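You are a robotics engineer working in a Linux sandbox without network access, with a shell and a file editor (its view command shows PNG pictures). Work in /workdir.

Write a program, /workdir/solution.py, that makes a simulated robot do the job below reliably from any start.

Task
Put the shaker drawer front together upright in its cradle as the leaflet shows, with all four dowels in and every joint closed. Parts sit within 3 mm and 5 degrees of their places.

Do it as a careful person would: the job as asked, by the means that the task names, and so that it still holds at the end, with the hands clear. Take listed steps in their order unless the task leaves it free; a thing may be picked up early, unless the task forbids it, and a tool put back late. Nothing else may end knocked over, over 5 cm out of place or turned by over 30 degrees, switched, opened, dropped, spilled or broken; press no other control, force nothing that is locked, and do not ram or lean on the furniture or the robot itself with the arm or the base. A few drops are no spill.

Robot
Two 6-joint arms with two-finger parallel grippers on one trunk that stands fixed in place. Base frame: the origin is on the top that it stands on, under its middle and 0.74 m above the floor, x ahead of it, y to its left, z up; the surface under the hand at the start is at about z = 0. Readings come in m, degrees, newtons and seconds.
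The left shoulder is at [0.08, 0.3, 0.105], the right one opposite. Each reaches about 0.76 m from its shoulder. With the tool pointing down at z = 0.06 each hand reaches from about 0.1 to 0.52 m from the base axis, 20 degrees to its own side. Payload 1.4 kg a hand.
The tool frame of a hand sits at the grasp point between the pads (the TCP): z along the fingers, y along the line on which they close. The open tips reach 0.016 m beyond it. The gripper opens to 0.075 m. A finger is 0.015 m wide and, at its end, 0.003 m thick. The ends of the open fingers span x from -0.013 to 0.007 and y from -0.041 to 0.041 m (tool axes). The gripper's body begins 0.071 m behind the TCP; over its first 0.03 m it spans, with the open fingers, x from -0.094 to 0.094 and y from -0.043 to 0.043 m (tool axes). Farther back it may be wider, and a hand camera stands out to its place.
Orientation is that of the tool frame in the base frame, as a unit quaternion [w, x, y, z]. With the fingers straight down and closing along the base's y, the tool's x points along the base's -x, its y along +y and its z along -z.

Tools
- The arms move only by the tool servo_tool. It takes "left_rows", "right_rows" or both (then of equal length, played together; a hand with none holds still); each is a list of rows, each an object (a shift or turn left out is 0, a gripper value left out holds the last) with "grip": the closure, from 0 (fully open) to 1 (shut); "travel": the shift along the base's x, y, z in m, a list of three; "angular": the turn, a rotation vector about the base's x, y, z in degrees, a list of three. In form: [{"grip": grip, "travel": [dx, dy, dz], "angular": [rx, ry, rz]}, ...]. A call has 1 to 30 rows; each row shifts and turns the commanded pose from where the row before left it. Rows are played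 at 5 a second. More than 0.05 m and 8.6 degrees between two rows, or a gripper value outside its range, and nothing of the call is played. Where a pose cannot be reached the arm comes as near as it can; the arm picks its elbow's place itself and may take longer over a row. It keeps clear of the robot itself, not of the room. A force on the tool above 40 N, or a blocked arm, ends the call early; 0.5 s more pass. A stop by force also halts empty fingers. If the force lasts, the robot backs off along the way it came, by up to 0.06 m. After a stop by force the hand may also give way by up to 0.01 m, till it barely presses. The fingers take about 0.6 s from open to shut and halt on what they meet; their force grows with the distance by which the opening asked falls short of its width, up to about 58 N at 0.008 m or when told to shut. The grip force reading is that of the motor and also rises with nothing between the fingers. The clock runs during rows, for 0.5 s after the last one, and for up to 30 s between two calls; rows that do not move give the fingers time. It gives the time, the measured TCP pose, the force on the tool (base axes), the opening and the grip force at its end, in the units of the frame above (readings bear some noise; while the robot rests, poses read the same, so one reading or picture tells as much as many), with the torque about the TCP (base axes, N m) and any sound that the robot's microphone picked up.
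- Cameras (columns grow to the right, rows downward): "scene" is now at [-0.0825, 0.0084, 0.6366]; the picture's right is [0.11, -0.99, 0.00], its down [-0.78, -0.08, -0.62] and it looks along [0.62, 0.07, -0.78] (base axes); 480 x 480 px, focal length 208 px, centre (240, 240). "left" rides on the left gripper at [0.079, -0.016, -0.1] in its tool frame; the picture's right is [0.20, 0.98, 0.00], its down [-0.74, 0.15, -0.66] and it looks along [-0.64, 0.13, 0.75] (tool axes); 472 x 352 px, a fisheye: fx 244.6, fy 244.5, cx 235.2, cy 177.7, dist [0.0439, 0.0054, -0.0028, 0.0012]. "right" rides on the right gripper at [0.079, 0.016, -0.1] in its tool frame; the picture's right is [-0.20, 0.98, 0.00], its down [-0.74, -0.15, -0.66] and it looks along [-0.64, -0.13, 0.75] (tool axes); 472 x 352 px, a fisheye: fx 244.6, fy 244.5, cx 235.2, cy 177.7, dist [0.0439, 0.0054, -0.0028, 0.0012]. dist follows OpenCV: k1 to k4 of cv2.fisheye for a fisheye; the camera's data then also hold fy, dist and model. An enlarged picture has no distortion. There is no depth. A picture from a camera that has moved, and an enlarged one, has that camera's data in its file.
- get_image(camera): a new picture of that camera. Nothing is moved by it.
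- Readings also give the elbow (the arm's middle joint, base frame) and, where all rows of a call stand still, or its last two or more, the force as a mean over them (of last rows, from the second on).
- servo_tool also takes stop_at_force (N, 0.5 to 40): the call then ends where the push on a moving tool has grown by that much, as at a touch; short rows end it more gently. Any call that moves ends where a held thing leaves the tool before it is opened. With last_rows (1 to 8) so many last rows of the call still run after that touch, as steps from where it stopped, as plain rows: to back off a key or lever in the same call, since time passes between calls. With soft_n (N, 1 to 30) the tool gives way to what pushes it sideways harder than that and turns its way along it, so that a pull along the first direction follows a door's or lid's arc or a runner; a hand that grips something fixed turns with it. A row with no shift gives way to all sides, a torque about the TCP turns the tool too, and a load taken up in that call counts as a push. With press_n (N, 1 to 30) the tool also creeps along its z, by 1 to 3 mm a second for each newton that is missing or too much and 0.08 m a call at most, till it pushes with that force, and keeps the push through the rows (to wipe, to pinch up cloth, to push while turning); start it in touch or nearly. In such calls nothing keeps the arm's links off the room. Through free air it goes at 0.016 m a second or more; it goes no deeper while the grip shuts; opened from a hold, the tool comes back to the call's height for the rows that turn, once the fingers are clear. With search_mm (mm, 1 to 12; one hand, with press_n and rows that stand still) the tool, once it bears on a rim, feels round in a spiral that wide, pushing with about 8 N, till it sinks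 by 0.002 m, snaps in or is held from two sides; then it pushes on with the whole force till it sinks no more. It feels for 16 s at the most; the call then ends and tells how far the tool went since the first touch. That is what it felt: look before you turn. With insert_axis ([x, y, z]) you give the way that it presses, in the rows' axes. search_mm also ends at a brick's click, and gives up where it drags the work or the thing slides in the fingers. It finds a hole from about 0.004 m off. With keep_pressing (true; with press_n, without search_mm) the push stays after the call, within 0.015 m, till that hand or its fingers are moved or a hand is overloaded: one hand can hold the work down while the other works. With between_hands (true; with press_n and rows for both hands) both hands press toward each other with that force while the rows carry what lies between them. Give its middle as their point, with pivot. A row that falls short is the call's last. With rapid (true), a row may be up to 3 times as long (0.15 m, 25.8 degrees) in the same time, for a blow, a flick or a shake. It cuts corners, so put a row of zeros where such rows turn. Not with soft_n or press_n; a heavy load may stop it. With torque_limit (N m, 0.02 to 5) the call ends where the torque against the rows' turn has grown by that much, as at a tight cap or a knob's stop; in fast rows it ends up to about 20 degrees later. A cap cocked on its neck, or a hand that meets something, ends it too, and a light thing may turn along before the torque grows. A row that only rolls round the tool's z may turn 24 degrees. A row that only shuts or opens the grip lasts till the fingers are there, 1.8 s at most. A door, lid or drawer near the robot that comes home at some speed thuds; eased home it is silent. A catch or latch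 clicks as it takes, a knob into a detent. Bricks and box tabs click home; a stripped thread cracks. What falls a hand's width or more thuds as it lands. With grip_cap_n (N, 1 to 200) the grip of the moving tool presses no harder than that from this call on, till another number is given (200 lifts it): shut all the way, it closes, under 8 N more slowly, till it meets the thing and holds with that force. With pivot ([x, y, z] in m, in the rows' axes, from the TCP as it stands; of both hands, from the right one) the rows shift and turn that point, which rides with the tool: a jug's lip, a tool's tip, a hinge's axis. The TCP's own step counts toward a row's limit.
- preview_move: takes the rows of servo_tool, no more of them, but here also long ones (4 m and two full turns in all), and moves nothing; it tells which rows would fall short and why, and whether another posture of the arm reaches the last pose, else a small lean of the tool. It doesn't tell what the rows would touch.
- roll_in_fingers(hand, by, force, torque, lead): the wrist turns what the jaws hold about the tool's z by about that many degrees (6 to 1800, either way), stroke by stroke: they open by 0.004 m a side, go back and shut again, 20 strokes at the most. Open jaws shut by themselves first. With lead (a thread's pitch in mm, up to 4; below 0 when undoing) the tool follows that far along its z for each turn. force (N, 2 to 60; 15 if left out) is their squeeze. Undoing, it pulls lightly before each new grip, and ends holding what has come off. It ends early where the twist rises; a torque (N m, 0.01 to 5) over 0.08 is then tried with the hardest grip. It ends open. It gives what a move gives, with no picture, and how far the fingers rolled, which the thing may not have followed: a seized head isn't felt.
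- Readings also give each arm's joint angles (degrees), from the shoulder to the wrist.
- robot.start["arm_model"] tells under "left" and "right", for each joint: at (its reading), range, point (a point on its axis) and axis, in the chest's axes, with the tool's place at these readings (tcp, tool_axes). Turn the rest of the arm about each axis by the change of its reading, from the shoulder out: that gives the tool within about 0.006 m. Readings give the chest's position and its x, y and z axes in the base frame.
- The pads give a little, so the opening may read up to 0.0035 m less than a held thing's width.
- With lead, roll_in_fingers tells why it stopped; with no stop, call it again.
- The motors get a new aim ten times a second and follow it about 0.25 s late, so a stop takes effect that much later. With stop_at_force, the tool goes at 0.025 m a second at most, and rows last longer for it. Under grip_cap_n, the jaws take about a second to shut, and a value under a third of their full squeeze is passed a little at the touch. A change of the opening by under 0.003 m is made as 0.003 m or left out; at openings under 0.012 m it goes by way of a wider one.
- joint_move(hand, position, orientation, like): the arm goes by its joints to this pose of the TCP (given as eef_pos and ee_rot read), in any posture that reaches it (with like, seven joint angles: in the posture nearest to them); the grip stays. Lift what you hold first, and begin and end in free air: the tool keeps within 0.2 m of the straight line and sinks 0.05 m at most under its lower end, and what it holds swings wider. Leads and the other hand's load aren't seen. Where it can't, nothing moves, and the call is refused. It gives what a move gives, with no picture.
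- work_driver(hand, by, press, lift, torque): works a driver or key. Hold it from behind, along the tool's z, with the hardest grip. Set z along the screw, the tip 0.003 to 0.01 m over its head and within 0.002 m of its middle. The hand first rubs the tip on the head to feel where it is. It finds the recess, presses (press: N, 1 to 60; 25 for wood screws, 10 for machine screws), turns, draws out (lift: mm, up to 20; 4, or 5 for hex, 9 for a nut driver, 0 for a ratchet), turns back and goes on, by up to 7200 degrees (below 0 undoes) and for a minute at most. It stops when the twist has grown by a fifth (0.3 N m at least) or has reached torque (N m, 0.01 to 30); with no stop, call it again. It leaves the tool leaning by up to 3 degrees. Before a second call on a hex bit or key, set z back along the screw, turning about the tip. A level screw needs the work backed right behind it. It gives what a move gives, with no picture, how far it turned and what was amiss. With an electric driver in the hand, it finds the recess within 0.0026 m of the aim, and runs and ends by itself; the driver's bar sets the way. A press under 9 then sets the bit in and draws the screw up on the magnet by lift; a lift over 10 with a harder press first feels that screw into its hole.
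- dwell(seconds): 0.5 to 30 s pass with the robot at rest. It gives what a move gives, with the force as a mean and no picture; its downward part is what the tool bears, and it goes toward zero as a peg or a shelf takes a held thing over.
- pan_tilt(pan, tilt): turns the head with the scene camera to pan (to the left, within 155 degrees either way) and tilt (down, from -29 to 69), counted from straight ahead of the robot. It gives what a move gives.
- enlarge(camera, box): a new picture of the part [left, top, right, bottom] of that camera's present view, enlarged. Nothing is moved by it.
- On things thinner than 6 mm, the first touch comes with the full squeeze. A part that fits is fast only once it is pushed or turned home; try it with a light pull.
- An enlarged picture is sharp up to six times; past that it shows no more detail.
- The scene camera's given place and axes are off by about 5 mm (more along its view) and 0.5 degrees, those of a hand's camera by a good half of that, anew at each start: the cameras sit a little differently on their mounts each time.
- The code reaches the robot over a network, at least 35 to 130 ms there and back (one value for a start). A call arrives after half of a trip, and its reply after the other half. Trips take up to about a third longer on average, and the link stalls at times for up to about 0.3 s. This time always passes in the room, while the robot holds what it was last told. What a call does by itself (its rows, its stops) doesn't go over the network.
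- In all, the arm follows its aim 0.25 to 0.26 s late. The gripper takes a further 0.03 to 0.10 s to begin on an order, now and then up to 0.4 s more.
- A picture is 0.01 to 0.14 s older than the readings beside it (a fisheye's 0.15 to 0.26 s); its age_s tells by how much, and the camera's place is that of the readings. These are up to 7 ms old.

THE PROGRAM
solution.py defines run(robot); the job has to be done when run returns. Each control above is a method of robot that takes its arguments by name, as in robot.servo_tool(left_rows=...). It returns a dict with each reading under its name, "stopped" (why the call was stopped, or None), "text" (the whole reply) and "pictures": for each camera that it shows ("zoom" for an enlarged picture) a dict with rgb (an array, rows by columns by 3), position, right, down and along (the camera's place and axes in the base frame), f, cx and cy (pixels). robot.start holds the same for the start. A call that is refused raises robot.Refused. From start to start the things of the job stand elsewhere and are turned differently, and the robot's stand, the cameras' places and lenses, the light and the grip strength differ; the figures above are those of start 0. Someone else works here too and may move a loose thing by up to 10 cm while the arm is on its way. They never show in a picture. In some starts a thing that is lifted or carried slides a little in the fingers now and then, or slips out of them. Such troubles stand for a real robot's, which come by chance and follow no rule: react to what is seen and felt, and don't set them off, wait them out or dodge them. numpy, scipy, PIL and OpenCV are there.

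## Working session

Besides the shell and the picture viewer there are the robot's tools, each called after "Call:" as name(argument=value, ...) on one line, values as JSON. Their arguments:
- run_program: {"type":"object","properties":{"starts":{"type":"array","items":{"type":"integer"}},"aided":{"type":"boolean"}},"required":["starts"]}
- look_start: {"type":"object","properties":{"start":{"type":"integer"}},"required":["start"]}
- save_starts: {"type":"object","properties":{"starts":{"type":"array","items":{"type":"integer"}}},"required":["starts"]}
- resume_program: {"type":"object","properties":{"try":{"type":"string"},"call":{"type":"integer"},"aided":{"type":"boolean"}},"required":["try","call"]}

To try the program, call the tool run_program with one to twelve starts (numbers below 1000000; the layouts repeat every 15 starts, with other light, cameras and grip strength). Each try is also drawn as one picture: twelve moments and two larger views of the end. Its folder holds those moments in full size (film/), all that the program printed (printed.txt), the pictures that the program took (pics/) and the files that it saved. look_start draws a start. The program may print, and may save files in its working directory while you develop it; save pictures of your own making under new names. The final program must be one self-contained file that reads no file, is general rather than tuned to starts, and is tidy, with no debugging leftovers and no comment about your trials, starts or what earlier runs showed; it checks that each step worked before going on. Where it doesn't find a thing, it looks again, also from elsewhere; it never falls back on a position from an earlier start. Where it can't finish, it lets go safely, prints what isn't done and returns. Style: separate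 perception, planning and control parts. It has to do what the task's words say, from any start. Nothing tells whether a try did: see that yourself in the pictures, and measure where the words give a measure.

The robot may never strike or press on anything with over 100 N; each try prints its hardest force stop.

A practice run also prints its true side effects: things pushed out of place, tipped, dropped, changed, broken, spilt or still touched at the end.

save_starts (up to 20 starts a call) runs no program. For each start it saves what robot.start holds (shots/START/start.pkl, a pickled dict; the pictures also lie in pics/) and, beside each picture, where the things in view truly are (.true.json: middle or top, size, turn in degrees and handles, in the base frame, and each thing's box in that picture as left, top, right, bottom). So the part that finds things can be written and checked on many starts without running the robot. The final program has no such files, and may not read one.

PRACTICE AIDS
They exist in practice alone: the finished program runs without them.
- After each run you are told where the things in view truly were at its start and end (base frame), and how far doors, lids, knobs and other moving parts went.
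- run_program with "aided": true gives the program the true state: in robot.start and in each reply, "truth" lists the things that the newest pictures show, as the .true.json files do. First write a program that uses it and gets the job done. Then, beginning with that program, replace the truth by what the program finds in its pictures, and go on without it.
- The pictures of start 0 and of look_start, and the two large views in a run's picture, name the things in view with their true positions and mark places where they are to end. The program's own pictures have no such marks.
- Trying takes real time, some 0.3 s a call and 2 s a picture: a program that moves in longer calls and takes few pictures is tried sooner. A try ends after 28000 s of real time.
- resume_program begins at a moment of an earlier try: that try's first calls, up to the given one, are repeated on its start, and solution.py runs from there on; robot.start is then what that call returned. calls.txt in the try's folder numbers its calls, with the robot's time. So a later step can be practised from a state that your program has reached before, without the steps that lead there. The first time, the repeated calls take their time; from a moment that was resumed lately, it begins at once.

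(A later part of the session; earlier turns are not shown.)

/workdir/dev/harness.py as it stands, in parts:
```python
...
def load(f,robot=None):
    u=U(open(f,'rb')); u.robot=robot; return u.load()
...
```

```bash
cd /workdir/dev && python - <<'E'
import pickle,glob,numpy as np
np.set_printoptions(precision=2,suppress=True,linewidth=200)
o=pickle.load(open(sorted(glob.glob('../runs/*'))[-1]+'/out.pkl','rb'))
f=lambda v:' '.join(f'{x:5.2f}' for x in v)
g=lambda v:' '.join(f'{x:4.1f}' for x in v)
for a,b in zip(o[::2],o[1::2]):
    print(f'{a[0]:7s}',f(a[1][:4]),'|',f(a[2][:4]),'|',g(a[3]),'|',g(a[4]),'|| dwell moved',g(b[3]-a[3]),'|',g(b[4]))
E
```

```text
j2       0.00  0.00  0.20 -0.00 | -0.06  0.45 -0.07 -0.29 |  1.7  0.6 -3.3 |  1.9  3.1  1.5 || dwell moved  0.0  0.0 -0.1 |  1.5  3.0  1.7
j2      -0.00  0.00  0.40 -0.00 | -0.12  0.36 -0.43  0.42 |  1.5 -0.8 -1.9 |  4.9  9.5  1.2 || dwell moved -0.4  0.2 -0.5 |  0.1 -0.2  0.3
j2      -0.00  0.00  0.60  0.00 | -0.07  0.34  0.73 -0.35 |  0.6 -1.1 -7.9 |  3.9  6.6  2.3 || dwell moved  0.0 -0.1 -0.4 |  2.1  2.4  0.5
j2      -0.00  0.00  0.80  0.00 |  0.04  0.12  1.54 -0.74 | -0.8 -1.6 -10.3 | -7.3 -13.1 -4.7 || dwell moved  1.0 -0.2  0.9 |  0.3 -0.8 -1.3
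j2      -0.00  0.00  1.00  0.00 | -0.00  0.10  1.32 -0.31 | -0.7 -2.5 -9.7 | -0.6 -2.3 -0.9 || dwell moved -0.1  0.1  0.2 | -0.2 -1.2 -1.0
j2      -0.00  0.00  1.20 -0.00 | -0.22  0.41  0.53  0.49 |  0.6 -3.4 -9.6 | -8.7 -12.9 -4.3 || dwell moved -1.1  0.7  1.2 | -1.1 -2.5 -0.8
j2      -0.00  0.00  1.00 -0.00 | -0.06  0.10  1.05 -0.29 | -0.2 -2.0 -7.9 |  0.8  3.1  1.0 || dwell moved -0.1 -0.4 -2.0 |  1.8  1.8 -0.4
j2      -0.00  0.00  0.80 -0.00 | -0.14  0.23  0.49  0.00 |  0.7 -1.7 -6.0 | -4.5 -7.4 -3.1 || dwell moved -0.1  0.0  0.4 | -1.2 -2.1 -1.0
j2      -0.00  0.00  0.60 -0.00 | -0.09  0.23  0.75 -0.51 |  1.0 -0.9 -6.4 |  3.5  5.9  2.0 || dwell moved -0.1  0.0 -0.4 |  0.7  1.5  0.8
j2      -0.00  0.00  0.40 -0.00 | -0.05  0.29  0.50 -0.22 |  0.5 -0.8 -6.0 | -1.6 -2.1 -1.5 || dwell moved  0.0  0.0  0.1 | -0.6 -1.7 -1.4
j2      -0.00  0.00  0.20 -0.00 | -0.02  0.20  0.16 -0.03 | -0.0 -0.2 -3.2 | -0.7 -0.9 -1.0 || dwell moved  0.0  0.1 -0.1 | -0.6 -1.3 -1.2
j2      -0.00  0.00  0.00 -0.00 | -0.11  0.28  0.04 -0.10 |  1.2 -0.2 -2.9 |  0.7  1.1 -0.2 || dwell moved  0.0  0.0  0.0 |  0.0  1.0  0.5
j2      -0.00 -0.00 -0.20 -0.00 | -0.26  0.08 -0.03 -0.12 |  2.4 -0.8 -0.3 |  5.0 10.1  2.7 || dwell moved -1.3  1.0 -0.3 |  1.2  1.0 -0.1
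j2      -0.00 -0.00 -0.40 -0.00 | -0.11  0.33 -0.94  0.53 |  1.6  0.3  1.9 | -1.0 -1.6 -2.2 || dwell moved  0.0  0.0  0.1 | -1.7 -1.3 -0.7
j2      -0.00  0.00 -0.60 -0.00 | -0.23  0.27 -0.77  0.11 |  3.0  0.4  2.5 | -1.7 -3.6 -1.9 || dwell moved -0.5  0.3  0.1 |  0.0 -1.3 -0.8
j2      -0.00 -0.00 -0.80 -0.00 | -0.14  0.33 -0.94  0.19 |  2.1  1.2  2.8 | -5.8 -10.0 -5.2 || dwell moved -0.1  0.1  0.4 |  0.3 -1.6 -0.5
j2      -0.00 -0.00 -1.00 -0.00 | -0.08  0.27 -0.78 -0.28 |  2.3  2.2  3.8 |  1.6  2.6  1.2 || dwell moved  0.0  0.0 -0.1 |  1.6  3.0  0.1
j2      -0.00 -0.00 -1.20 -0.00 |  0.02  0.24 -1.08 -0.09 |  1.7  2.7  5.7 |  0.0 -1.2 -1.5 || dwell moved  0.1  0.0  0.0 | -0.6 -1.0 -0.4
j2      -0.00 -0.00 -1.00 -0.00 | -0.04  0.13 -0.56 -0.55 |  1.9  2.6  4.4 |  2.8  3.9  2.4 || dwell moved -0.1  0.0 -0.3 |  2.3  2.8  1.4
j2      -0.00 -0.00 -0.80 -0.00 | -0.05  0.26 -0.81 -0.02 |  1.7  1.7  3.3 |  3.2  5.0  1.7 || dwell moved -0.3  0.2 -0.3 | -0.3 -1.0 -0.8
j2      -0.00 -0.00 -0.60 -0.00 | -0.03  0.16 -0.03 -0.54 |  1.1  1.5  0.1 |  2.9  4.4  0.7 || dwell moved  0.0 -0.1 -0.2 |  2.3  2.8  0.8
j2      -0.00 -0.00 -0.40 -0.00 | -0.00  0.16 -0.44  0.03 |  0.6  1.0  1.4 |  3.7  3.8  1.5 || dwell moved  0.4 -0.2 -0.2 | -0.3 -0.4 -2.0
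j2      -0.00 -0.00 -0.20 -0.00 | -0.06  0.10 -0.00 -0.32 |  1.1  0.6 -0.1 |  1.2  2.9  1.1 || dwell moved -0.1  0.0 -0.1 |  1.1  1.9  0.6
j2      -0.00 -0.00  0.00 -0.00 |  0.00  0.14  0.20 -0.39 |  0.5  0.6 -1.7 |  0.9  1.9  0.3 || dwell moved  0.2 -0.1  0.0 |  0.2  1.1  1.1
j1      -0.00  0.20  0.00 -0.00 | -0.05  0.26  0.15 -0.38 |  0.9  0.6 -2.7 |  0.2  0.6  0.9 || dwell moved  0.0  0.0  0.1 | -0.1  1.8  0.8
j1      -0.00  0.40  0.00 -0.00 |  0.07  0.26  0.45 -0.65 | -0.1  1.2 -4.1 |  1.9  2.7  4.0 || dwell moved  1.0 -0.8  0.5 |  0.5  2.6  1.1
j1      -0.00  0.60  0.00 -0.00 | -0.10  0.46 -0.10  0.42 |  0.5 -1.1 -5.4 | -2.2 -3.1 -0.8 || dwell moved  0.1  0.0  0.2 | -2.5 -1.9 -0.7
j1      -0.00  0.80  0.00 -0.00 | -0.07  0.53 -0.15  0.25 |  0.4 -0.2 -5.2 |  1.6  3.6  1.7 || dwell moved  0.1 -0.4 -1.5 |  0.8  0.9  1.3
j1      -0.00  1.00  0.00 -0.00 | -0.06  0.42  0.97 -0.55 |  0.5 -1.0 -9.9 |  1.8  1.3  1.5 || dwell moved  0.0 -0.1 -0.1 |  1.7  1.0  0.4
j1      -0.00  1.20  0.00 -0.00 |  0.02  0.55  1.02 -0.59 | -0.4 -0.4 -11.5 | -2.6 -2.8 -0.6 || dwell moved  0.5 -0.3  0.4 | -0.1 -0.5  0.8
j1      -0.00  1.00  0.00 -0.00 | -0.25  0.60  0.42 -0.24 |  2.0 -1.1 -8.7 | -7.1 -13.5 -4.6 || dwell moved -0.8  0.9  0.8 | -2.3 -2.9 -1.0
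j1      -0.00  0.80  0.00 -0.00 | -0.11  0.55  0.14  0.01 |  1.0 -0.6 -6.8 | -3.0 -3.4 -1.2 || dwell moved  0.1  0.0  0.0 | -2.4 -3.6 -1.8
j1      -0.00  0.60  0.00 -0.00 | -0.09  0.58  0.19  0.04 |  0.6 -0.6 -7.6 | -2.4 -4.8 -2.4 || dwell moved  0.0  0.0  0.3 |  0.1 -1.5 -0.3
j1      -0.00  0.40  0.00 -0.00 | -0.18  0.19  1.02 -0.82 |  1.6 -1.0 -7.1 | -5.7 -10.7 -4.2 || dwell moved -1.1 -0.1  1.3 | -0.4 -2.0 -0.9
j1      -0.00  0.20  0.00 -0.00 | -0.02  0.14  0.16  0.07 |  0.1 -0.7 -2.9 | -2.4 -5.5 -1.9 || dwell moved  0.2 -0.1  0.1 | -0.8 -1.0 -0.8
j1      -0.00 -0.00  0.00 -0.00 | -0.02  0.05  0.53 -0.42 | -0.0 -0.1 -3.2 | -1.5 -3.4 -2.4 || dwell moved  0.8 -0.3 -0.1 |  1.2  1.4  0.6
j1      -0.00 -0.20  0.00 -0.00 | -0.22  0.03  0.39 -0.38 |  1.9 -0.9 -2.1 |  4.6  9.4  2.6 || dwell moved -1.3 -0.1 -0.7 |  2.5  2.2  0.2
j1      -0.00 -0.40  0.00 -0.00 | -0.08 -0.10  0.64 -0.33 |  0.4 -1.1 -2.7 | -0.9 -1.4 -1.9 || dwell moved  0.1  0.0  0.1 |  0.0 -1.0 -1.6
j1      -0.00 -0.60  0.00 -0.00 | -0.09 -0.20  0.34 -0.14 |  0.5 -1.0 -0.0 | -0.3 -1.1 -0.7 || dwell moved  0.0  0.0  0.1 | -0.8  0.3 -1.5
j1      -0.00 -0.80  0.00 -0.00 | -0.07 -0.71  0.74 -0.44 | -0.0 -1.3  3.3 |  7.7 14.3  3.2 || dwell moved -0.4  0.2 -0.5 |  1.5  3.9  0.3
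j1      -0.00 -1.00  0.00 -0.00 | -0.07 -0.59  0.28  0.04 | -0.0 -1.5  4.0 | -5.4 -10.0 -5.7 || dwell moved  0.1 -0.1  1.0 | -0.1  0.1 -1.7
j1      -0.00 -1.20  0.00 -0.00 | -0.07 -0.79  0.43 -0.17 |  0.1 -1.5  5.6 |  0.3  1.2 -1.0 || dwell moved  0.0  0.0  0.1 |  0.6  0.9 -1.4
j1      -0.00 -1.00  0.00 -0.00 | -0.10 -0.87  0.61 -0.36 |  0.1 -1.4  5.7 |  1.5  4.0  0.9 || dwell moved  0.0  0.0  0.1 |  1.9  2.6 -1.1
j1      -0.00 -0.80  0.00 -0.00 |  0.09 -0.81  0.92 -0.65 | -1.1 -0.6  3.7 | -3.8 -8.5 -4.1 || dwell moved  0.9 -0.6  0.5 |  1.8  2.1  0.8
j1      -0.00 -0.60  0.00 -0.00 |  0.00 -0.73  0.06  0.16 | -0.9 -0.9  6.7 | -1.8 -4.1 -1.5 || dwell moved  0.1  0.0  0.2 | -0.7 -1.2 -0.9
j1      -0.00 -0.40  0.00 -0.00 |  0.01 -0.74  0.02  0.02 | -0.4 -0.6  7.6 |  0.7  1.9  1.5 || dwell moved -0.1  0.0 -0.1 |  0.9  2.0  0.7
j1      -0.00 -0.20  0.00 -0.00 | -0.01 -0.69  0.34 -0.36 | -0.0 -0.4  5.8 |  0.1 -0.2  1.5 || dwell moved  0.0 -0.1  0.0 |  1.2  0.5  1.7
j1      -0.00 -0.00  0.00 -0.00 |  0.00 -0.64  0.40 -0.22 | -0.7 -0.6  4.4 |  4.4  9.0  2.0 || dwell moved  0.7 -0.3 -0.5 | -1.5 -2.0  0.0
j3      -0.00 -0.00  0.00  0.20 |  0.07 -0.63  0.78 -0.37 | -1.1 -1.0  2.0 |  4.5  8.3  3.9 || dwell moved  0.7 -0.1 -0.7 |  0.8  0.8  1.7
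j3      -0.00 -0.00  0.00  0.40 | -0.01 -0.47  0.63 -0.29 | -0.5 -1.0  1.2 | -1.5 -2.4 -0.5 || dwell moved  0.0  0.0  0.0 | -0.8 -1.5 -1.0
j3      -0.00 -0.00  0.00  0.60 | -0.23  0.09 -0.62  0.85 |  1.4 -1.9  1.1 | -8.6 -13.6 -4.9 || dwell moved -1.4  0.6  0.1 | -1.0 -4.0 -0.1
j3      -0.00 -0.00  0.00  0.80 | -0.00  0.07 -0.54  0.96 | -0.6 -1.4  0.4 |  0.7  1.3  0.9 || dwell moved  0.0  0.0 -0.1 |  0.7  0.9  1.2
j3      -0.00 -0.00  0.00  1.00 | -0.14  0.05 -0.17  0.79 |  0.4 -2.5 -1.6 |  4.2  8.2  0.5 || dwell moved -1.1  0.7 -0.8 |  1.9  1.0  0.8
j3      -0.00 -0.00  0.00  1.20 |  0.00  0.33 -0.80  1.89 | -1.5 -3.2 -3.1 | -4.9 -7.6 -2.1 || dwell moved  0.0  0.0  0.4 | -2.3 -1.6 -0.8
j3      -0.00 -0.00  0.00  1.00 | -0.16  0.33 -0.33  1.23 | -0.0 -3.1 -4.6 | -7.1 -13.5 -4.3 || dwell moved -0.9  1.1  1.3 | -1.0 -2.9 -1.8
j3      -0.00 -0.00  0.00  0.80 |  0.04  0.24 -0.43  1.18 | -1.7 -1.7 -2.9 | -0.4 -1.8 -0.8 || dwell moved  0.4 -0.2 -0.1 | -0.7 -0.7 -0.7
j3      -0.00 -0.00  0.00  0.60 |  0.07  0.20  0.22  0.44 | -1.8 -1.0 -5.0 | -3.1 -8.9 -3.0 || dwell moved  1.0 -0.7  0.1 |  0.4  1.3  0.0
j3      -0.00 -0.00  0.00  0.40 |  0.09 -0.05  0.96 -0.28 | -1.7 -1.0 -5.7 | -2.7 -9.0 -3.1 || dwell moved  0.6 -0.3  0.4 |  0.9  2.7 -0.6
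j3      -0.00 -0.00  0.00  0.20 | -0.06  0.05  0.59  0.01 | -0.3 -1.6 -4.9 | -1.8 -1.2 -2.0 || dwell moved  0.1  0.0  0.1 | -0.6 -1.8 -2.0
j3      -0.00 -0.00  0.00 -0.00 | -0.02 -0.05  0.37 -0.21 |  0.3 -0.6 -1.5 |  1.9  2.6  0.7 || dwell moved  0.0  0.0 -0.3 |  0.9  0.8  0.1
j3      -0.00 -0.00  0.00 -0.20 | -0.21 -0.08  0.42 -0.30 |  1.6 -1.2 -1.4 | -4.9 -7.5 -3.2 || dwell moved -1.2  0.7  0.4 | -0.9 -2.4 -1.3
j3      -0.00 -0.00  0.00 -0.40 | -0.14 -0.00  0.41 -0.71 |  1.5  0.4 -0.9 | -5.5 -10.6 -3.9 || dwell moved -0.9  0.6  0.5 | -0.2  0.6  0.1
j3      -0.00 -0.00  0.00 -0.60 |  0.03  0.05 -0.04 -0.41 |  0.4  1.4  1.0 | -1.1 -2.6 -1.7 || dwell moved  0.0  0.0  0.1 | -1.1 -1.5 -1.4
j3      -0.00 -0.00  0.00 -0.80 |  0.07 -0.03  0.13 -0.62 |  0.4  1.5  1.2 | -0.9 -1.7 -0.9 || dwell moved  0.0  0.0  0.0 | -0.9 -2.7 -2.3
j3      -0.00 -0.00  0.00 -1.00 |  0.02 -0.08  0.53 -1.45 |  1.4  2.6  1.3 | -0.3 -1.4 -0.2 || dwell moved  0.0  0.0  0.0 |  0.5  0.2 -0.1
j3      -0.00 -0.00  0.00 -1.20 | -0.05 -0.10  0.56 -1.61 |  2.0  2.7  1.7 | -5.6 -9.3 -3.6 || dwell moved -0.1  0.1  0.5 | -1.2 -2.8 -0.6
j3      -0.00 -0.00  0.00 -1.00 | -0.03 -0.07  0.40 -1.47 |  1.9  2.8  2.2 | -1.7 -2.9 -0.3 || dwell moved  0.0  0.0  0.0 | -0.6 -2.2 -0.5
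j3      -0.00 -0.00  0.00 -0.80 | -0.08 -0.16  0.90 -1.78 |  2.2  2.1  0.3 |  1.5  1.9 -0.2 || dwell moved -0.9  0.2 -0.2 |  0.6 -0.4 -0.1
j3      -0.00 -0.00  0.00 -0.60 | -0.17 -0.09  0.94 -1.26 |  2.1  0.3 -2.2 | -8.1 -12.2 -4.5 || dwell moved -0.9  1.0  1.7 | -1.9 -0.4 -0.8
j3      -0.00 -0.00  0.00 -0.40 | -0.11 -0.11  0.44 -0.90 |  1.5  0.9  0.6 |  3.2  6.4  1.0 || dwell moved -0.3  0.1 -0.2 |  0.8 -0.5 -0.3
j3      -0.00 -0.00  0.00 -0.20 |  0.12 -0.06  0.57 -0.43 | -1.0  0.3 -2.3 | -7.6 -14.1 -5.2 || dwell moved  1.1 -0.4  2.5 |  0.1 -0.9  0.0
j3      -0.00 -0.00  0.00 -0.00 | -0.03 -0.20  0.35 -0.26 | -0.0 -0.3  0.3 |  2.3  3.5  1.3 || dwell moved  0.0  0.0 -0.3 |  1.1  2.0  0.7
j0       0.20 -0.00  0.00 -0.00 |  0.07 -0.11  0.19 -0.14 | -1.1  0.5  0.2 |  1.7  2.1  0.9 || dwell moved  0.1  0.0 -0.1 |  0.0  0.5  0.7
j0       0.40 -0.00  0.00 -0.00 |  0.26 -0.27  0.48 -0.36 | -3.1  1.4  0.4 | -2.4 -5.2 -1.7 || dwell moved  0.3 -0.1  0.1 | -1.2 -1.3 -1.2
j0       0.60 -0.00  0.00 -0.00 |  0.48 -0.04 -0.17  0.11 | -4.7  2.8  1.3 |  0.9 -1.3 -0.7 || dwell moved  0.1  0.0  0.1 | -0.5 -2.5 -0.4
j0       0.80 -0.00  0.00 -0.00 |  0.62 -0.13  0.01 -0.07 | -6.1  3.6  1.5 | -1.7 -3.0  0.0 || dwell moved -0.1  0.0  0.2 | -0.1 -1.7 -0.4
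j0       1.00 -0.00  0.00 -0.00 |  0.72 -0.21  0.11 -0.17 | -7.2  4.2  1.8 |  0.7 -0.2  0.4 || dwell moved  0.1 -0.1  0.0 | -0.4 -0.4  0.0
j0       1.20 -0.00  0.00 -0.00 |  0.99 -0.09 -0.01  0.01 | -10.1  5.7  1.0 |  2.7  3.3  2.8 || dwell moved  0.0 -0.1 -0.1 |  0.9  2.2  0.6
j0       1.00 -0.00  0.00 -0.00 |  0.78 -0.12  0.11 -0.11 | -8.4  4.8  0.8 |  0.0 -1.3 -1.5 || dwell moved -0.3  0.2 -0.1 | -0.1  0.3 -0.7
j0       0.80 -0.00  0.00 -0.00 |  0.78 -0.22  0.36 -0.28 | -8.0  4.3  0.5 |  0.3 -1.1 -3.0 || dwell moved  0.0  0.0 -0.5 |  0.6  1.2  0.1
j0       0.60 -0.00  0.00 -0.00 |  0.71 -0.10  0.19 -0.06 | -6.9  3.5 -0.1 |  1.4  1.7  0.9 || dwell moved  0.0  0.0 -0.1 |  0.1  2.3  0.4
j0       0.40 -0.00  0.00 -0.00 |  0.50 -0.26  0.55 -0.35 | -5.6  2.6 -0.3 | -0.6  0.5  0.8 || dwell moved  0.0  0.0  0.0 | -0.2  0.3 -0.4
j0       0.20 -0.00  0.00 -0.00 |  0.29 -0.12  0.35 -0.25 | -3.4  1.7 -0.6 |  0.5  1.1  1.4 || dwell moved -0.1  0.0 -0.1 |  0.2  1.0  0.6
j0      -0.00 -0.00  0.00 -0.00 |  0.01 -0.14  0.53 -0.34 | -1.0  0.1 -1.4 |  1.1  2.0  0.6 || dwell moved -0.1  0.0  0.0 | -0.1  0.9  1.3
j0      -0.20 -0.00  0.00 -0.00 | -0.26 -0.15  0.50 -0.24 |  1.3 -1.5 -1.4 |  0.1  1.3  0.3 || dwell moved  0.0  0.0 -0.1 | -0.7  1.0 -0.1
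j0      -0.40 -0.00  0.00 -0.00 | -0.35 -0.17  0.31 -0.01 |  2.4 -2.4 -0.5 |  2.6  5.3  1.7 || dwell moved -0.1  0.1 -0.4 | -0.1 -1.5 -0.2
j0      -0.60 -0.00  0.00 -0.00 | -0.62 -0.26  0.55 -0.21 |  4.9 -4.0 -0.7 | -1.4 -2.5 -0.8 || dwell moved  0.0  0.0  0.1 | -1.4 -1.8 -1.6
j0      -0.80 -0.00  0.00 -0.00 | -0.69 -0.11  0.07 -0.16 |  6.1 -3.3  1.1 | -3.4 -5.1 -2.3 || dwell moved  0.0  0.0  0.2 | -2.8 -3.4 -0.9
j0      -1.00 -0.00  0.00 -0.00 | -0.72 -0.04  0.01 -0.02 |  6.7 -3.9  0.4 | -7.6 -13.5 -4.8 || dwell moved  1.1 -0.4  0.4 | -3.1 -2.6 -0.8
j0      -1.20 -0.00  0.00 -0.00 | -1.12  0.11 -0.39  0.08 | 10.5 -5.2  1.5 | -2.2 -2.2 -1.2 || dwell moved  0.0  0.0  0.0 | -1.9 -3.4 -0.3
j0      -1.00 -0.00  0.00 -0.00 | -0.96 -0.09 -0.21  0.00 |  9.2 -4.9  2.4 |  2.5  4.8  2.3 || dwell moved  0.0  0.0 -0.4 | -0.1 -0.5  0.7
j0      -0.80 -0.00  0.00 -0.00 | -0.82 -0.01 -0.21  0.03 |  8.0 -4.2  1.6 | -0.7 -2.4 -0.9 || dwell moved  0.1 -0.1  0.1 | -1.1  0.0 -0.3
j0      -0.60 -0.00  0.00 -0.00 | -0.77  0.07 -0.05 -0.22 |  7.0 -3.1  0.3 | -3.5 -8.3 -2.4 || dwell moved  0.3 -0.2  0.3 | -0.5 -0.6 -1.1
j0      -0.40 -0.00  0.00 -0.00 | -0.56 -0.07  0.10 -0.39 |  5.2 -2.0  1.1 |  3.7  5.6  2.4 || dwell moved  0.0  0.0 -0.3 |  0.5  1.7  0.1
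j0      -0.20 -0.00  0.00 -0.00 | -0.28  0.05 -0.03 -0.27 |  2.8 -0.5  0.5 | -1.2 -0.7  0.3 || dwell moved  0.0  0.0  0.1 |  0.4 -0.5 -0.7
j0      -0.00 -0.00  0.00 -0.00 | -0.20 -0.07  0.14 -0.37 |  1.8 -0.2  0.8 |  0.8  1.8  0.2 || dwell moved  0.0  0.0 -0.1 |  1.1 -0.1  1.1
z-3 2   -0.00 -0.10  0.85 -0.76 | -0.14 -0.08  1.17 -0.92 |  0.8 -0.8 -5.0 |  5.0  8.4  1.6 || dwell moved -0.3  0.2 -0.5 |  1.5  2.1  0.9
z-3 2   -0.00 -0.18  1.68 -1.50 | -0.06  0.06  1.46 -1.36 |  0.5  0.1 -7.4 |  8.0 12.2  3.1 || dwell moved -0.2  0.0 -1.3 |  1.5  2.7  1.0
z3 2    -0.00 -0.10  0.85 -0.76 | -0.07 -0.01  1.78 -1.60 |  0.5 -0.1 -8.2 | -0.8 -1.7 -0.9 || dwell moved  0.2 -0.1  0.6 | -1.1 -1.7 -1.3
z3 2    -0.00 -0.00  0.00 -0.00 | -0.07 -0.01  0.64 -0.65 |  0.5  0.1 -2.7 | -0.8 -2.7 -1.4 || dwell moved  0.0  0.1  0.1 | -1.2 -3.1 -1.9
z-3 2   -0.00 -0.10  0.85 -0.76 | -0.03 -0.05  1.12 -1.09 |  0.2  0.3 -4.5 |  6.4 11.0  4.2 || dwell moved  0.1 -0.2 -0.6 |  0.9  2.1  1.5
z-3 2   -0.00 -0.18  1.68 -1.50 | -0.01 -0.04  1.92 -1.69 | -0.1  0.1 -8.7 |  1.7  2.2  0.0 || dwell moved  0.0  0.0 -0.1 |  0.7  2.1  0.8
z3 2    -0.00 -0.10  0.85 -0.76 | -0.08  0.03  1.20 -1.07 |  0.6 -0.2 -6.0 | -0.9 -1.4 -1.1 || dwell moved  0.0  0.0  0.0 | -0.8 -1.5 -1.3
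z3 2    -0.00 -0.00  0.00 -0.00 | -0.10 -0.09  0.87 -0.81 |  0.6 -0.2 -3.1 |  2.0  1.1  1.0 || dwell moved -0.1  0.0 -0.2 |  0.0  0.7 -0.7
z-3 10  -0.00 -0.10  0.85 -0.76 | -0.04 -0.15  1.51 -1.20 | -0.0 -0.5 -6.0 |  1.0  3.5  0.9 || dwell moved  0.0 -0.1 -0.1 |  1.6  2.5  1.1
z-3 10  -0.00 -0.18  1.68 -1.50 | -0.13 -0.07  1.92 -1.69 |  0.9 -0.5 -8.4 |  1.5  3.3  0.7 || dwell moved  0.0  0.0 -0.1 |  1.8  1.7  2.2
z3 10   -0.00 -0.10  0.85 -0.76 | -0.14 -0.02  1.26 -1.35 |  1.4  0.1 -5.0 | -0.4 -0.8 -0.8 || dwell moved  0.0  0.0  0.0 | -0.3 -2.0 -0.2
z3 10   -0.00 -0.00  0.00 -0.00 | -0.05 -0.03  0.47 -0.55 |  0.5  0.2 -1.5 | -1.0 -1.5 -2.1 || dwell moved  0.0  0.0  0.0 | -1.0 -2.0 -1.5
z-3 10  -0.00 -0.10  0.85 -0.76 | -0.04 -0.13  1.30 -1.20 |  0.1  0.1 -4.7 |  1.8  1.5  1.7 || dwell moved  0.0  0.0 -0.1 |  1.6  1.4  0.4
z-3 10  -0.00 -0.18  1.68 -1.50 | -0.07 -0.17  1.87 -1.73 |  0.4  0.0 -6.9 |  0.9  1.2  0.6 || dwell moved  0.0  0.0  0.0 |  0.4  2.1  0.7
z3 10   -0.00 -0.10  0.85 -0.76 | -0.13 -0.06  1.52 -1.35 |  0.7 -0.3 -6.6 | -1.3 -2.3 -1.0 || dwell moved  0.0  0.0  0.1 | -0.1 -1.4 -0.8
z3 10   -0.00 -0.00  0.00 -0.00 | -0.04 -0.13  0.92 -0.89 |  0.3  0.1 -2.7 |  0.7 -0.9 -0.4 || dwell moved  0.0  0.0  0.0 |  0.6 -0.9 -0.4
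z-3 30  -0.00 -0.10  0.85 -0.76 | -0.16 -0.19  1.52 -1.08 |  0.6 -1.3 -6.0 |  5.3  9.9  2.8 || dwell moved -0.6  0.3 -0.7 |  1.4  2.9  0.5
z-3 30  -0.00 -0.18  1.68 -1.50 | -0.21 -0.34  2.49 -2.10 |  1.5 -1.4 -8.5 |  8.2 14.4  3.3 || dwell moved -1.3  0.6 -1.0 | -0.1  2.5  0.0
z3 30   -0.00 -0.10  0.85 -0.76 | -0.05 -0.13  1.33 -1.38 |  0.4  0.5 -4.3 | -1.0 -1.3 -0.4 || dwell moved  0.0  0.0  0.0 | -0.4 -2.0 -0.7
z3 30   -0.00 -0.00  0.00 -0.00 | -0.07 -0.09  0.30 -0.39 |  0.4  0.2 -0.1 | -1.8 -3.7 -2.6 || dwell moved  0.0  0.0  0.1 | -1.3 -2.1 -1.0
z-3 30  -0.00 -0.10  0.85 -0.76 | -0.00 -0.15  0.89 -0.88 |  0.1  0.2 -2.4 |  1.1  2.2  0.3 || dwell moved  0.0  0.0 -0.1 |  1.8  1.1  1.4
z-3 30  -0.00 -0.18  1.68 -1.50 | -0.02 -0.22  2.03 -1.83 | -0.1  0.1 -7.2 | -0.1 -0.7  0.4 || dwell moved -0.2  0.1  0.0 | -0.6 -1.4 -0.4
z3 30   -0.00 -0.10  0.85 -0.76 | -0.04 -0.18  1.46 -1.46 |  0.3  0.4 -4.5 | -0.2  0.9 -0.4 || dwell moved  0.0  0.0 -0.1 |  0.5  0.7  0.1
z3 30   -0.00 -0.00  0.00 -0.00 | -0.06 -0.28  0.66 -0.69 |  0.4  0.0  0.2 | -0.2 -1.0 -0.1 || dwell moved  0.0  0.1  0.1 | -1.3 -1.2 -0.3
```

```bash
cd /workdir && ls -la . src dev && wc -l src/*.py && cat src/a_geometry.py
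```

```text
.:
total 56
drwxr-xr-x 11 agent agent 4096 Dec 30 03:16 .
drwxr-xr-x 22 root  root  4096 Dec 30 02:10 ..
-rw-r--r--  1 agent agent   58 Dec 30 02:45 .gitignore
drwxr-xr-x  2 agent agent 4096 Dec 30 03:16 __pycache__
drwxr-xr-x  3 agent agent 4096 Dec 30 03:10 bak
drwxr-xr-x  3 agent agent 4096 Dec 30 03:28 dev
-rw-r--r--  1 agent agent  807 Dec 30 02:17 mont.py
drwxr-xr-x  2 agent agent 4096 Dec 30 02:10 pics
drwxr-xr-x 27 agent agent 4096 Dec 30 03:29 runs
drwxr-xr-x 37 agent agent 4096 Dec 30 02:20 shots
-rw-r--r--  1 agent agent  971 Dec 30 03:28 solution.py
drwxr-xr-x  3 agent agent 4096 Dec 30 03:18 src
drwxr-xr-x  3 agent agent 4096 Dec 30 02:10 start0
drwxr-xr-x  2 agent agent 4096 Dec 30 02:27 view

dev:
total 160
drwxr-xr-x  3 agent agent  4096 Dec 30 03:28 .
drwxr-xr-x 11 agent agent  4096 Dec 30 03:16 ..
drwxr-xr-x  2 agent agent  4096 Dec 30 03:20 __pycache__
-rw-r--r--  1 agent agent  4488 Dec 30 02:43 a_geometry_old.py
-rw-r--r--  1 agent agent   947 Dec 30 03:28 an.py
-rw-r--r--  1 agent agent 11665 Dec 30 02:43 c_edges_old.py
-rw-r--r--  1 agent agent  2765 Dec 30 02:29 cal1.pkl
-rw-r--r--  1 agent agent  3517 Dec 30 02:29 cal1.py
-rw-r--r--  1 agent agent  5306 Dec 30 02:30 cal2.pkl
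-rw-r--r--  1 agent agent  1353 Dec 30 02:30 cal2.py
-rw-r--r--  1 agent agent  7987 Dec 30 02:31 cal3.pkl
-rw-r--r--  1 agent agent  4412 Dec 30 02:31 cal3.py
-rw-r--r--  1 agent agent  1923 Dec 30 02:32 cal4.py
-rw-r--r--  1 agent agent    61 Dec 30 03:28 cfg.json
-rw-r--r--  1 agent agent  1223 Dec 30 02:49 data.py
-rw-r--r--  1 agent agent  6202 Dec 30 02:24 ex.py
-rw-r--r--  1 agent agent  3717 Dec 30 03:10 feas.py
-rw-r--r--  1 agent agent  1671 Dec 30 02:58 feas2.py
-rw-r--r--  1 agent agent  1801 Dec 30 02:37 fing.py
-rw-r--r--  1 agent agent  1104 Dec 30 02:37 fing2.py
-rw-r--r--  1 agent agent  3279 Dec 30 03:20 harness.py
-rw-r--r--  1 agent agent   517 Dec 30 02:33 lg.py
-rw-r--r--  1 agent agent 15129 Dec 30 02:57 search.pkl
-rw-r--r--  1 agent agent  2087 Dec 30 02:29 shapes0.py
-rw-r--r--  1 agent agent   312 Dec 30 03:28 sol_main.py
-rw-r--r--  1 agent agent   168 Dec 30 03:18 sub.py
-rw-r--r--  1 agent agent   812 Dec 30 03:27 t.py
-rw-r--r--  1 agent agent  1921 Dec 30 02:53 t_search.py
-rw-r--r--  1 agent agent  1887 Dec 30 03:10 t_survey.py
-rw-r--r--  1 agent agent   625 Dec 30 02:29 viz.py

src:
total 112
drwxr-xr-x  3 agent agent  4096 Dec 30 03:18 .
drwxr-xr-x 11 agent agent  4096 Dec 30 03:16 ..
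drwxr-xr-x  2 agent agent  4096 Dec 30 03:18 __pycache__
-rw-r--r--  1 agent agent 13507 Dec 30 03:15 a_geometry.py
-rw-r--r--  1 agent agent 18898 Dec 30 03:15 b_edges.py
-rw-r--r--  1 agent agent  5992 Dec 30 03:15 c_search.py
-rw-r--r--  1 agent agent  8961 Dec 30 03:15 d_world.py
-rw-r--r--  1 agent agent  8477 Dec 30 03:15 e_space.py
-rw-r--r--  1 agent agent  6611 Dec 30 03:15 f_plans.py
-rw-r--r--  1 agent agent  6414 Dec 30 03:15 g_arms.py
-rw-r--r--  1 agent agent  6447 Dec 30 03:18 h_eyes.py
-rw-r--r--  1 agent agent  7408 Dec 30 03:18 i_job.py
  323 src/a_geometry.py
  358 src/b_edges.py
  105 src/c_search.py
  193 src/d_world.py
  162 src/e_space.py
  122 src/f_plans.py
  133 src/g_arms.py
  127 src/h_eyes.py
  160 src/i_job.py
 1683 total
"""Assembles a shaker drawer front upright in its cradle.

The file has four parts: geometry (poses, part drawings, arm kinematics), perception (finding and
measuring parts in pictures), planning (grasps and free paths) and control (moves and job steps).
"""
import copy
import itertools
import math

import cv2
import numpy as np
from scipy import ndimage
from scipy.spatial import ConvexHull, cKDTree
from scipy.spatial.transform import Rotation

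MM = 0.001
DEG = math.pi / 180
HANDS = ("left", "right")
UP = np.array([0.0, 0.0, 1.0])


# ======================================================================================
# Geometry: poses
# ======================================================================================

def unit(v):
    return v / np.linalg.norm(v, axis=-1, keepdims=True)


def rotation(vector):
    x, y, z = vector
    angle = math.sqrt(x * x + y * y + z * z)
    if angle < 1e-12:
        return np.eye(3)
    k = np.array([[0, -z, y], [z, 0, -x], [-y, x, 0]]) / angle
    return np.eye(3) + math.sin(angle) * k + (1 - math.cos(angle)) * (k @ k)


def rotation_vector(R):
    return Rotation.from_matrix(R).as_rotvec()


def pose(R=None, p=None):
    T = np.eye(4)
    if R is not None:
        T[:3, :3] = R
    if p is not None:
        T[:3, 3] = p
    return T


def shift(x=0.0, y=0.0, z=0.0):
    return pose(None, (x, y, z))


def turn(x=0.0, y=0.0, z=0.0):
    return pose(rotation((x, y, z)))


def inverse(T):
    return pose(T[:3, :3].T, -T[:3, :3].T @ T[:3, 3])


def transform(T, points):
    return np.asarray(points) @ T[:3, :3].T + T[:3, 3]


def nudged(T, step):
    """T moved by a (shift, rotation vector) step that is given in its own axes."""
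    return T @ pose(rotation(step[3:]), step[:3])


def step_between(A, B):
    """The step for which nudged(A, step) is B."""
    D = inverse(A) @ B
    return np.r_[D[:3, 3], rotation_vector(D[:3, :3])]


def blend(A, B, share):
    return nudged(A, step_between(A, B) * share)


def heading(T):
    return math.atan2(T[1, 0], T[0, 0])


def lean(T):
    """Angle between the z axis of T and the vertical."""
    return math.acos(min(1.0, max(-1.0, T[2, 2])))


def flat_pose(x, y, yaw, z=0.0):
    return shift(x, y, z) @ turn(z=yaw)


# ======================================================================================
# Geometry: solids and the drawings of the parts (drawn in mm, kept in m)
# ======================================================================================

class Solid:
    """A convex piece of one material: its corners, face planes and edges."""

    def __init__(self, corners, material):
        corners = np.asarray(corners, float)
        hull = ConvexHull(corners)
        _, first, face_of = np.unique(np.round(hull.equations * [1, 1, 1, 100], 4) + 0.0, axis=0,
                                      return_index=True, return_inverse=True)
        self.material = material
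        self.corners = corners[hull.vertices]
        self.triangles = corners[hull.simplices]
        self.planes = hull.equations[first]
        ends, normals = [], []
        for i, (triangle, neighbours) in enumerate(zip(hull.simplices, hull.neighbors)):
            for k, j in enumerate(neighbours):
                if j > i and face_of[i] != face_of[j]:
                    ends.append(corners[np.delete(triangle, k)])
                    normals.append([hull.equations[i, :3], hull.equations[j, :3]])
        self.edges = np.array(ends)
        self.edge_normals = np.array(normals)
        self.centre = (self.corners.min(0) + self.corners.max(0)) / 2
        self.half = self.corners.max(0) - self.centre
        self.radius = np.linalg.norm(self.corners - self.centre, axis=1).max()


class Shape:
    """Convex solids, and the rims of the holes that are bored in them."""

    def __init__(self, solids, rims=()):
        self.solids = solids
        self.corners = np.vstack([s.corners for s in solids])
        self.low, self.high = self.corners.min(0), self.corners.max(0)
        self.material = solids[0].material
        self.edges = np.concatenate([s.edges for s in solids] + [r[0] for r in rims])
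        self.edge_normals = np.concatenate([s.edge_normals for s in solids] + [r[1] for r in rims])
        self.is_rim = np.arange(len(self.edges)) >= sum(len(s.edges) for s in solids)
        self.is_short = np.linalg.norm(self.edges[:, 0] - self.edges[:, 1], axis=1) < 3 * MM
        self._skins = {}

    def skin(self, spacing):
        """Points all over the surface, about `spacing` apart."""
        if spacing not in self._skins:
            points = [self.corners]
            for a, b, c in np.concatenate([s.triangles for s in self.solids]):
                n = math.ceil(2 * max(np.linalg.norm(v) for v in (b - a, c - a, c - b)) / spacing)
                u, v = np.array([(i, j) for i in range(n + 1) for j in range(n + 1 - i)]).T[..., None] / n
                points.append(a + u * (b - a) + v * (c - a))
            points = np.vstack(points)
            tree, taken, kept = cKDTree(points), np.zeros(len(points), bool), []
            for i, point in enumerate(points):
                if not taken[i]:
                    kept.append(point)
                    taken[tree.query_ball_point(point, 0.75 * spacing)] = True
            self._skins[spacing] = np.array(kept)
        return self._skins[spacing]


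def box_corners(xs, ys, zs):
    return np.array(list(itertools.product(xs, ys, zs)), float) * MM


def box(xs, ys, zs, material):
    return Solid(box_corners(xs, ys, zs), material)


def loft(material, *layers):
    """The convex solid through rectangular layers, each given as (xs, ys, zs)."""
    return Solid(np.vstack([box_corners(*layer) for layer in layers]), material)


def ring(x, y, z, radius, count=20):
    a = np.arange(count) * 2 * math.pi / count
    return np.c_[x + radius * np.cos(a), y + radius * np.sin(a), np.full(count, z)] * MM


def hole_rim(x, z, facing, groove=0.0):
    points = ring(x, 0, z, 5.06, 24)
    edges = np.stack([points, np.roll(points, -1, 0)], 1)
    edges = edges[np.abs(edges.mean(1)[:, 1]) > groove * MM]
    inward = unit(np.array([x, 0, z]) * MM - edges.mean(1))
    return edges, np.stack([np.tile([0, 0, facing], (len(edges), 1)), inward], 1)


def tenon(x0, x1, end):
    return loft("wood", ((x0, x1), (-2.9, 2.9), (end * 45, end * 52)),
                ((x0 + 0.9, x1 - 0.9), (-2.0, 2.0), (end * 53,)))


SIDES = (-1, 1)
CRADLE_FLOOR = 11.8


def draw_cradle():
    solids = [box((-215, 215), (-40, 40), (0, CRADLE_FLOOR), "brown")]
    for e in SIDES:
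        solids += [loft("brown", ((e * 85, e * 155), (f * 9.9, f * 27.8), (CRADLE_FLOOR, 29.6)),
                        ((e * 85, e * 155), (f * 12.9, f * 27.8), (33.6,))) for f in SIDES]
        solids.append(loft("brown", ((e * 190.8, e * 208.8), (-25, 25), (CRADLE_FLOOR, 29.6)),
                           ((e * 193.8, e * 208.8), (-25, 25), (33.6,))))
    return Shape(solids)


def draw_rail():
    lips = [box((-190, 190), (f * 3.3, f * 9.5), (16, 25), "wood") for f in SIDES]
    return Shape([box((-190, 190), (-9.5, 9.5), (-25, 16), "wood")] + lips,
                 [hole_rim(e * 165, 25, 1, groove=3.6) for e in SIDES])


def draw_stile():
    lips = [box((16, 25), (f * 3.3, f * 9.5), (-45, 45), "wood") for f in SIDES]
    tenons = [tenon(x0, x1, e) for e in SIDES for x0, x1 in ((-25, -7.5), (7.5, 15.5))]
    return Shape([box((-25, 16), (-9.5, 9.5), (-45, 45), "wood")] + lips + tenons,
                 [hole_rim(0, e * 45, e) for e in SIDES])


def draw_muntin():
    lips = [box((e * 11, e * 20), (f * 3.3, f * 9.5), (-45, 45), "wood") for e in SIDES for f in SIDES]
    return Shape([box((-11, 11), (-9.5, 9.5), (-45, 45), "wood")] + lips + [tenon(-10.3, 10.3, e) for e in SIDES])


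def draw_finger(side):
    """One finger, with its pad on y = 0."""
    knee = [(3.2, 0, -16), (3.2, 7.1, -16), (-30, 0, -16), (-28, 6, -16)]
    tip = [(3.2, 0, 10.5), (2.8, 2.6, 10.8), (-8, 0, 10.5), (-8, 2.6, 10.8)]
    root = [(4.5, 2.5, -52), (5, 22.5, -52), (-58, 2, -52), (-58, 22.5, -52)]
    return Shape([Solid(np.array(corners) * [1, side, 1] * MM, "robot") for corners in (tip + knee, knee + root)]
                 + [loft("robot", ((-62, 5), (side * 2.5, side * 22.5), (-52,)),
                         ((-92, 8), (side * 4, side * 24), (-60, -75)))])


CRADLE, RAIL, STILE, MUNTIN = draw_cradle(), draw_rail(), draw_stile(), draw_muntin()
PANEL = Shape([box((-68.3, 68.3), (-2.9, 2.9), (-53, 53), "panel")])
DOWEL = Shape([Solid(np.vstack([ring(0, 0, e * z, r) for e in SIDES for z, r in ((16.95, 4.76), (19.05, 3.3))]),
                     "dowel")])
STILE_HOLDER = Shape([box((-125, 125), (-35, 35), (0, 19), "brown")])
PANEL_HOLDER = Shape([box((-80, 80), (-65, 65), (0, 25), "brown")])
DOWEL_HOLDER = Shape([box((-80, 80), (-30, 30), (0, 19), "brown")])
LEAFLET = Shape([box((-210, 210), (-1, 1), (-151, 151), "paper")])
FINGERS = {side: draw_finger(side) for side in SIDES}
PALM = Shape([box((-94, 14), (-46, 46), (-95, -71), "robot"), box((-76, -12), (-32, 32), (-200, -95), "robot")])


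# ======================================================================================
# Geometry: the kinematics of an arm
# ======================================================================================

def about(axis, angles):
    """Rotation matrices about the x (0), y (1) or z (2) axis for an array of angles."""
    R = np.zeros(np.shape(angles) + (3, 3))
    i, j = (axis + 1) % 3, (axis + 2) % 3
    R[..., axis, axis] = 1
    R[..., i, i] = R[..., j, j] = np.cos(angles)
    R[..., j, i] = np.sin(angles)
    R[..., i, j] = -R[..., j, i]
    return R


class Chain:
    """Closed-form kinematics. The joints are swing, shoulder, elbow, wrist pitch, wrist yaw and roll."""

    def __init__(self, model, chest):
        points, at = np.array(model["point"]) + chest, np.radians(model["at"])
        roll_axis = unit(np.array(model["axis"][6]))
        wrist = points[6] + roll_axis * ((points[5] - points[6]) @ roll_axis)
        forearm = points[4] - points[3]
        self.base = np.r_[points[0][:2], points[1][2]]
        self.shoulder_offset = np.linalg.norm(points[1] - self.base)
        self.lengths = np.linalg.norm([points[3] - points[1], forearm, wrist - points[4]], axis=1)
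        self.elbow_kink = at[1] + at[3] - math.acos(unit(forearm)[2])
        self.tool = np.array(model["tool_axes"]) @ (np.array(model["tcp"]) + chest - wrist) * [1, 0, 1]
        limits = np.radians(model["range"])[[0, 1, 3, 4, 5, 6]]
        limits[0] = np.array([-1, 1]) * np.abs(limits[0]).min()
        limits[4] -= limits[4].mean()
        self.low, self.high = limits.T

    def joints_at(self, q):
        """Places of the shoulder, the elbow and the two wrist joints."""
        pitch = np.stack([q[..., 1], q[..., 1] + q[..., 2] - self.elbow_kink, q[..., 1:4].sum(-1)], -1)
        start = np.zeros(q.shape[:-1] + (1,))
        out = np.concatenate([start, self.lengths * np.sin(pitch)], -1).cumsum(-1) + self.shoulder_offset
        up = np.concatenate([start, self.lengths * np.cos(pitch)], -1).cumsum(-1)
        return self.base + np.stack([out * np.cos(q[..., :1]), out * np.sin(q[..., :1]), up], -1)

    def forward(self, q):
        R = about(2, q[..., 0]) @ about(1, q[..., 1:4].sum(-1)) @ about(0, -q[..., 4]) @ about(2, q[..., 5])
        T = np.zeros(q.shape[:-1] + (4, 4))
        T[..., :3, :3], T[..., :3, 3], T[..., 3, 3] = R, self.joints_at(q)[..., 3, :] + R @ self.tool, 1
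        return T

    def solve(self, T):
        """Joint angles for tool poses; their margin is negative where a pose is out of reach."""
        R = T[..., :3, :3]
        wrist = T[..., :3, 3] - R @ self.tool - self.base
        swing = np.arctan2(wrist[..., 1], wrist[..., 0])
        local = about(2, -swing) @ R
        pitch = np.arctan2(local[..., 0, 2], local[..., 2, 2]) % (2 * math.pi)
        yaw = np.arcsin(np.clip(local[..., 1, 2], -1, 1))
        roll = np.arctan2(local[..., 1, 0], local[..., 1, 1])
        upper, fore, link = self.lengths
        out = np.hypot(wrist[..., 0], wrist[..., 1]) - self.shoulder_offset - link * np.sin(pitch)
        up = wrist[..., 2] - link * np.cos(pitch)
        cosine = (out ** 2 + up ** 2 - upper ** 2 - fore ** 2) / (2 * upper * fore)
        bend = np.arccos(np.clip(cosine, -1, 1))
        shoulder = np.arctan2(out, up) - np.arctan2(fore * np.sin(bend), upper + fore * np.cos(bend))
        elbow = bend + self.elbow_kink
        return np.stack([swing, shoulder, elbow, pitch - shoulder - elbow, yaw, roll], -1)

    def jacobian(self, q):
        """Steps of the tool, in its own axes, per radian of each joint."""
        T = self.forward(q)
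        return np.array([step_between(T, moved) for moved in self.forward(q + 1e-5 * np.eye(6))]).T / 1e-5

    def weight_torques(self, q):
        """About how hard the arm's own weight turns each joint, in N m."""
        postures = q + 1e-4 * np.vstack([np.zeros(6), np.eye(6)])
        gripper = self.forward(postures)[:, 2] @ [-0.035, 0.0, -0.1, 1.0]
        energy = self.joints_at(postures)[..., 2] @ [0.0, 10.0, 8.0, 4.0] + 7.0 * gripper
        return (energy[0] - energy[1:]) / 1e-4

    def margin(self, q):
        """Angle left to the nearest joint limit or to a stretched or locked posture."""
        room = np.minimum(q - self.low, self.high - q).min(-1)
        room = np.minimum(room, (q[..., 2] - self.elbow_kink - 12 * DEG) / 2)
        return np.minimum(room, 80 * DEG - np.abs(q[..., 4]))
```

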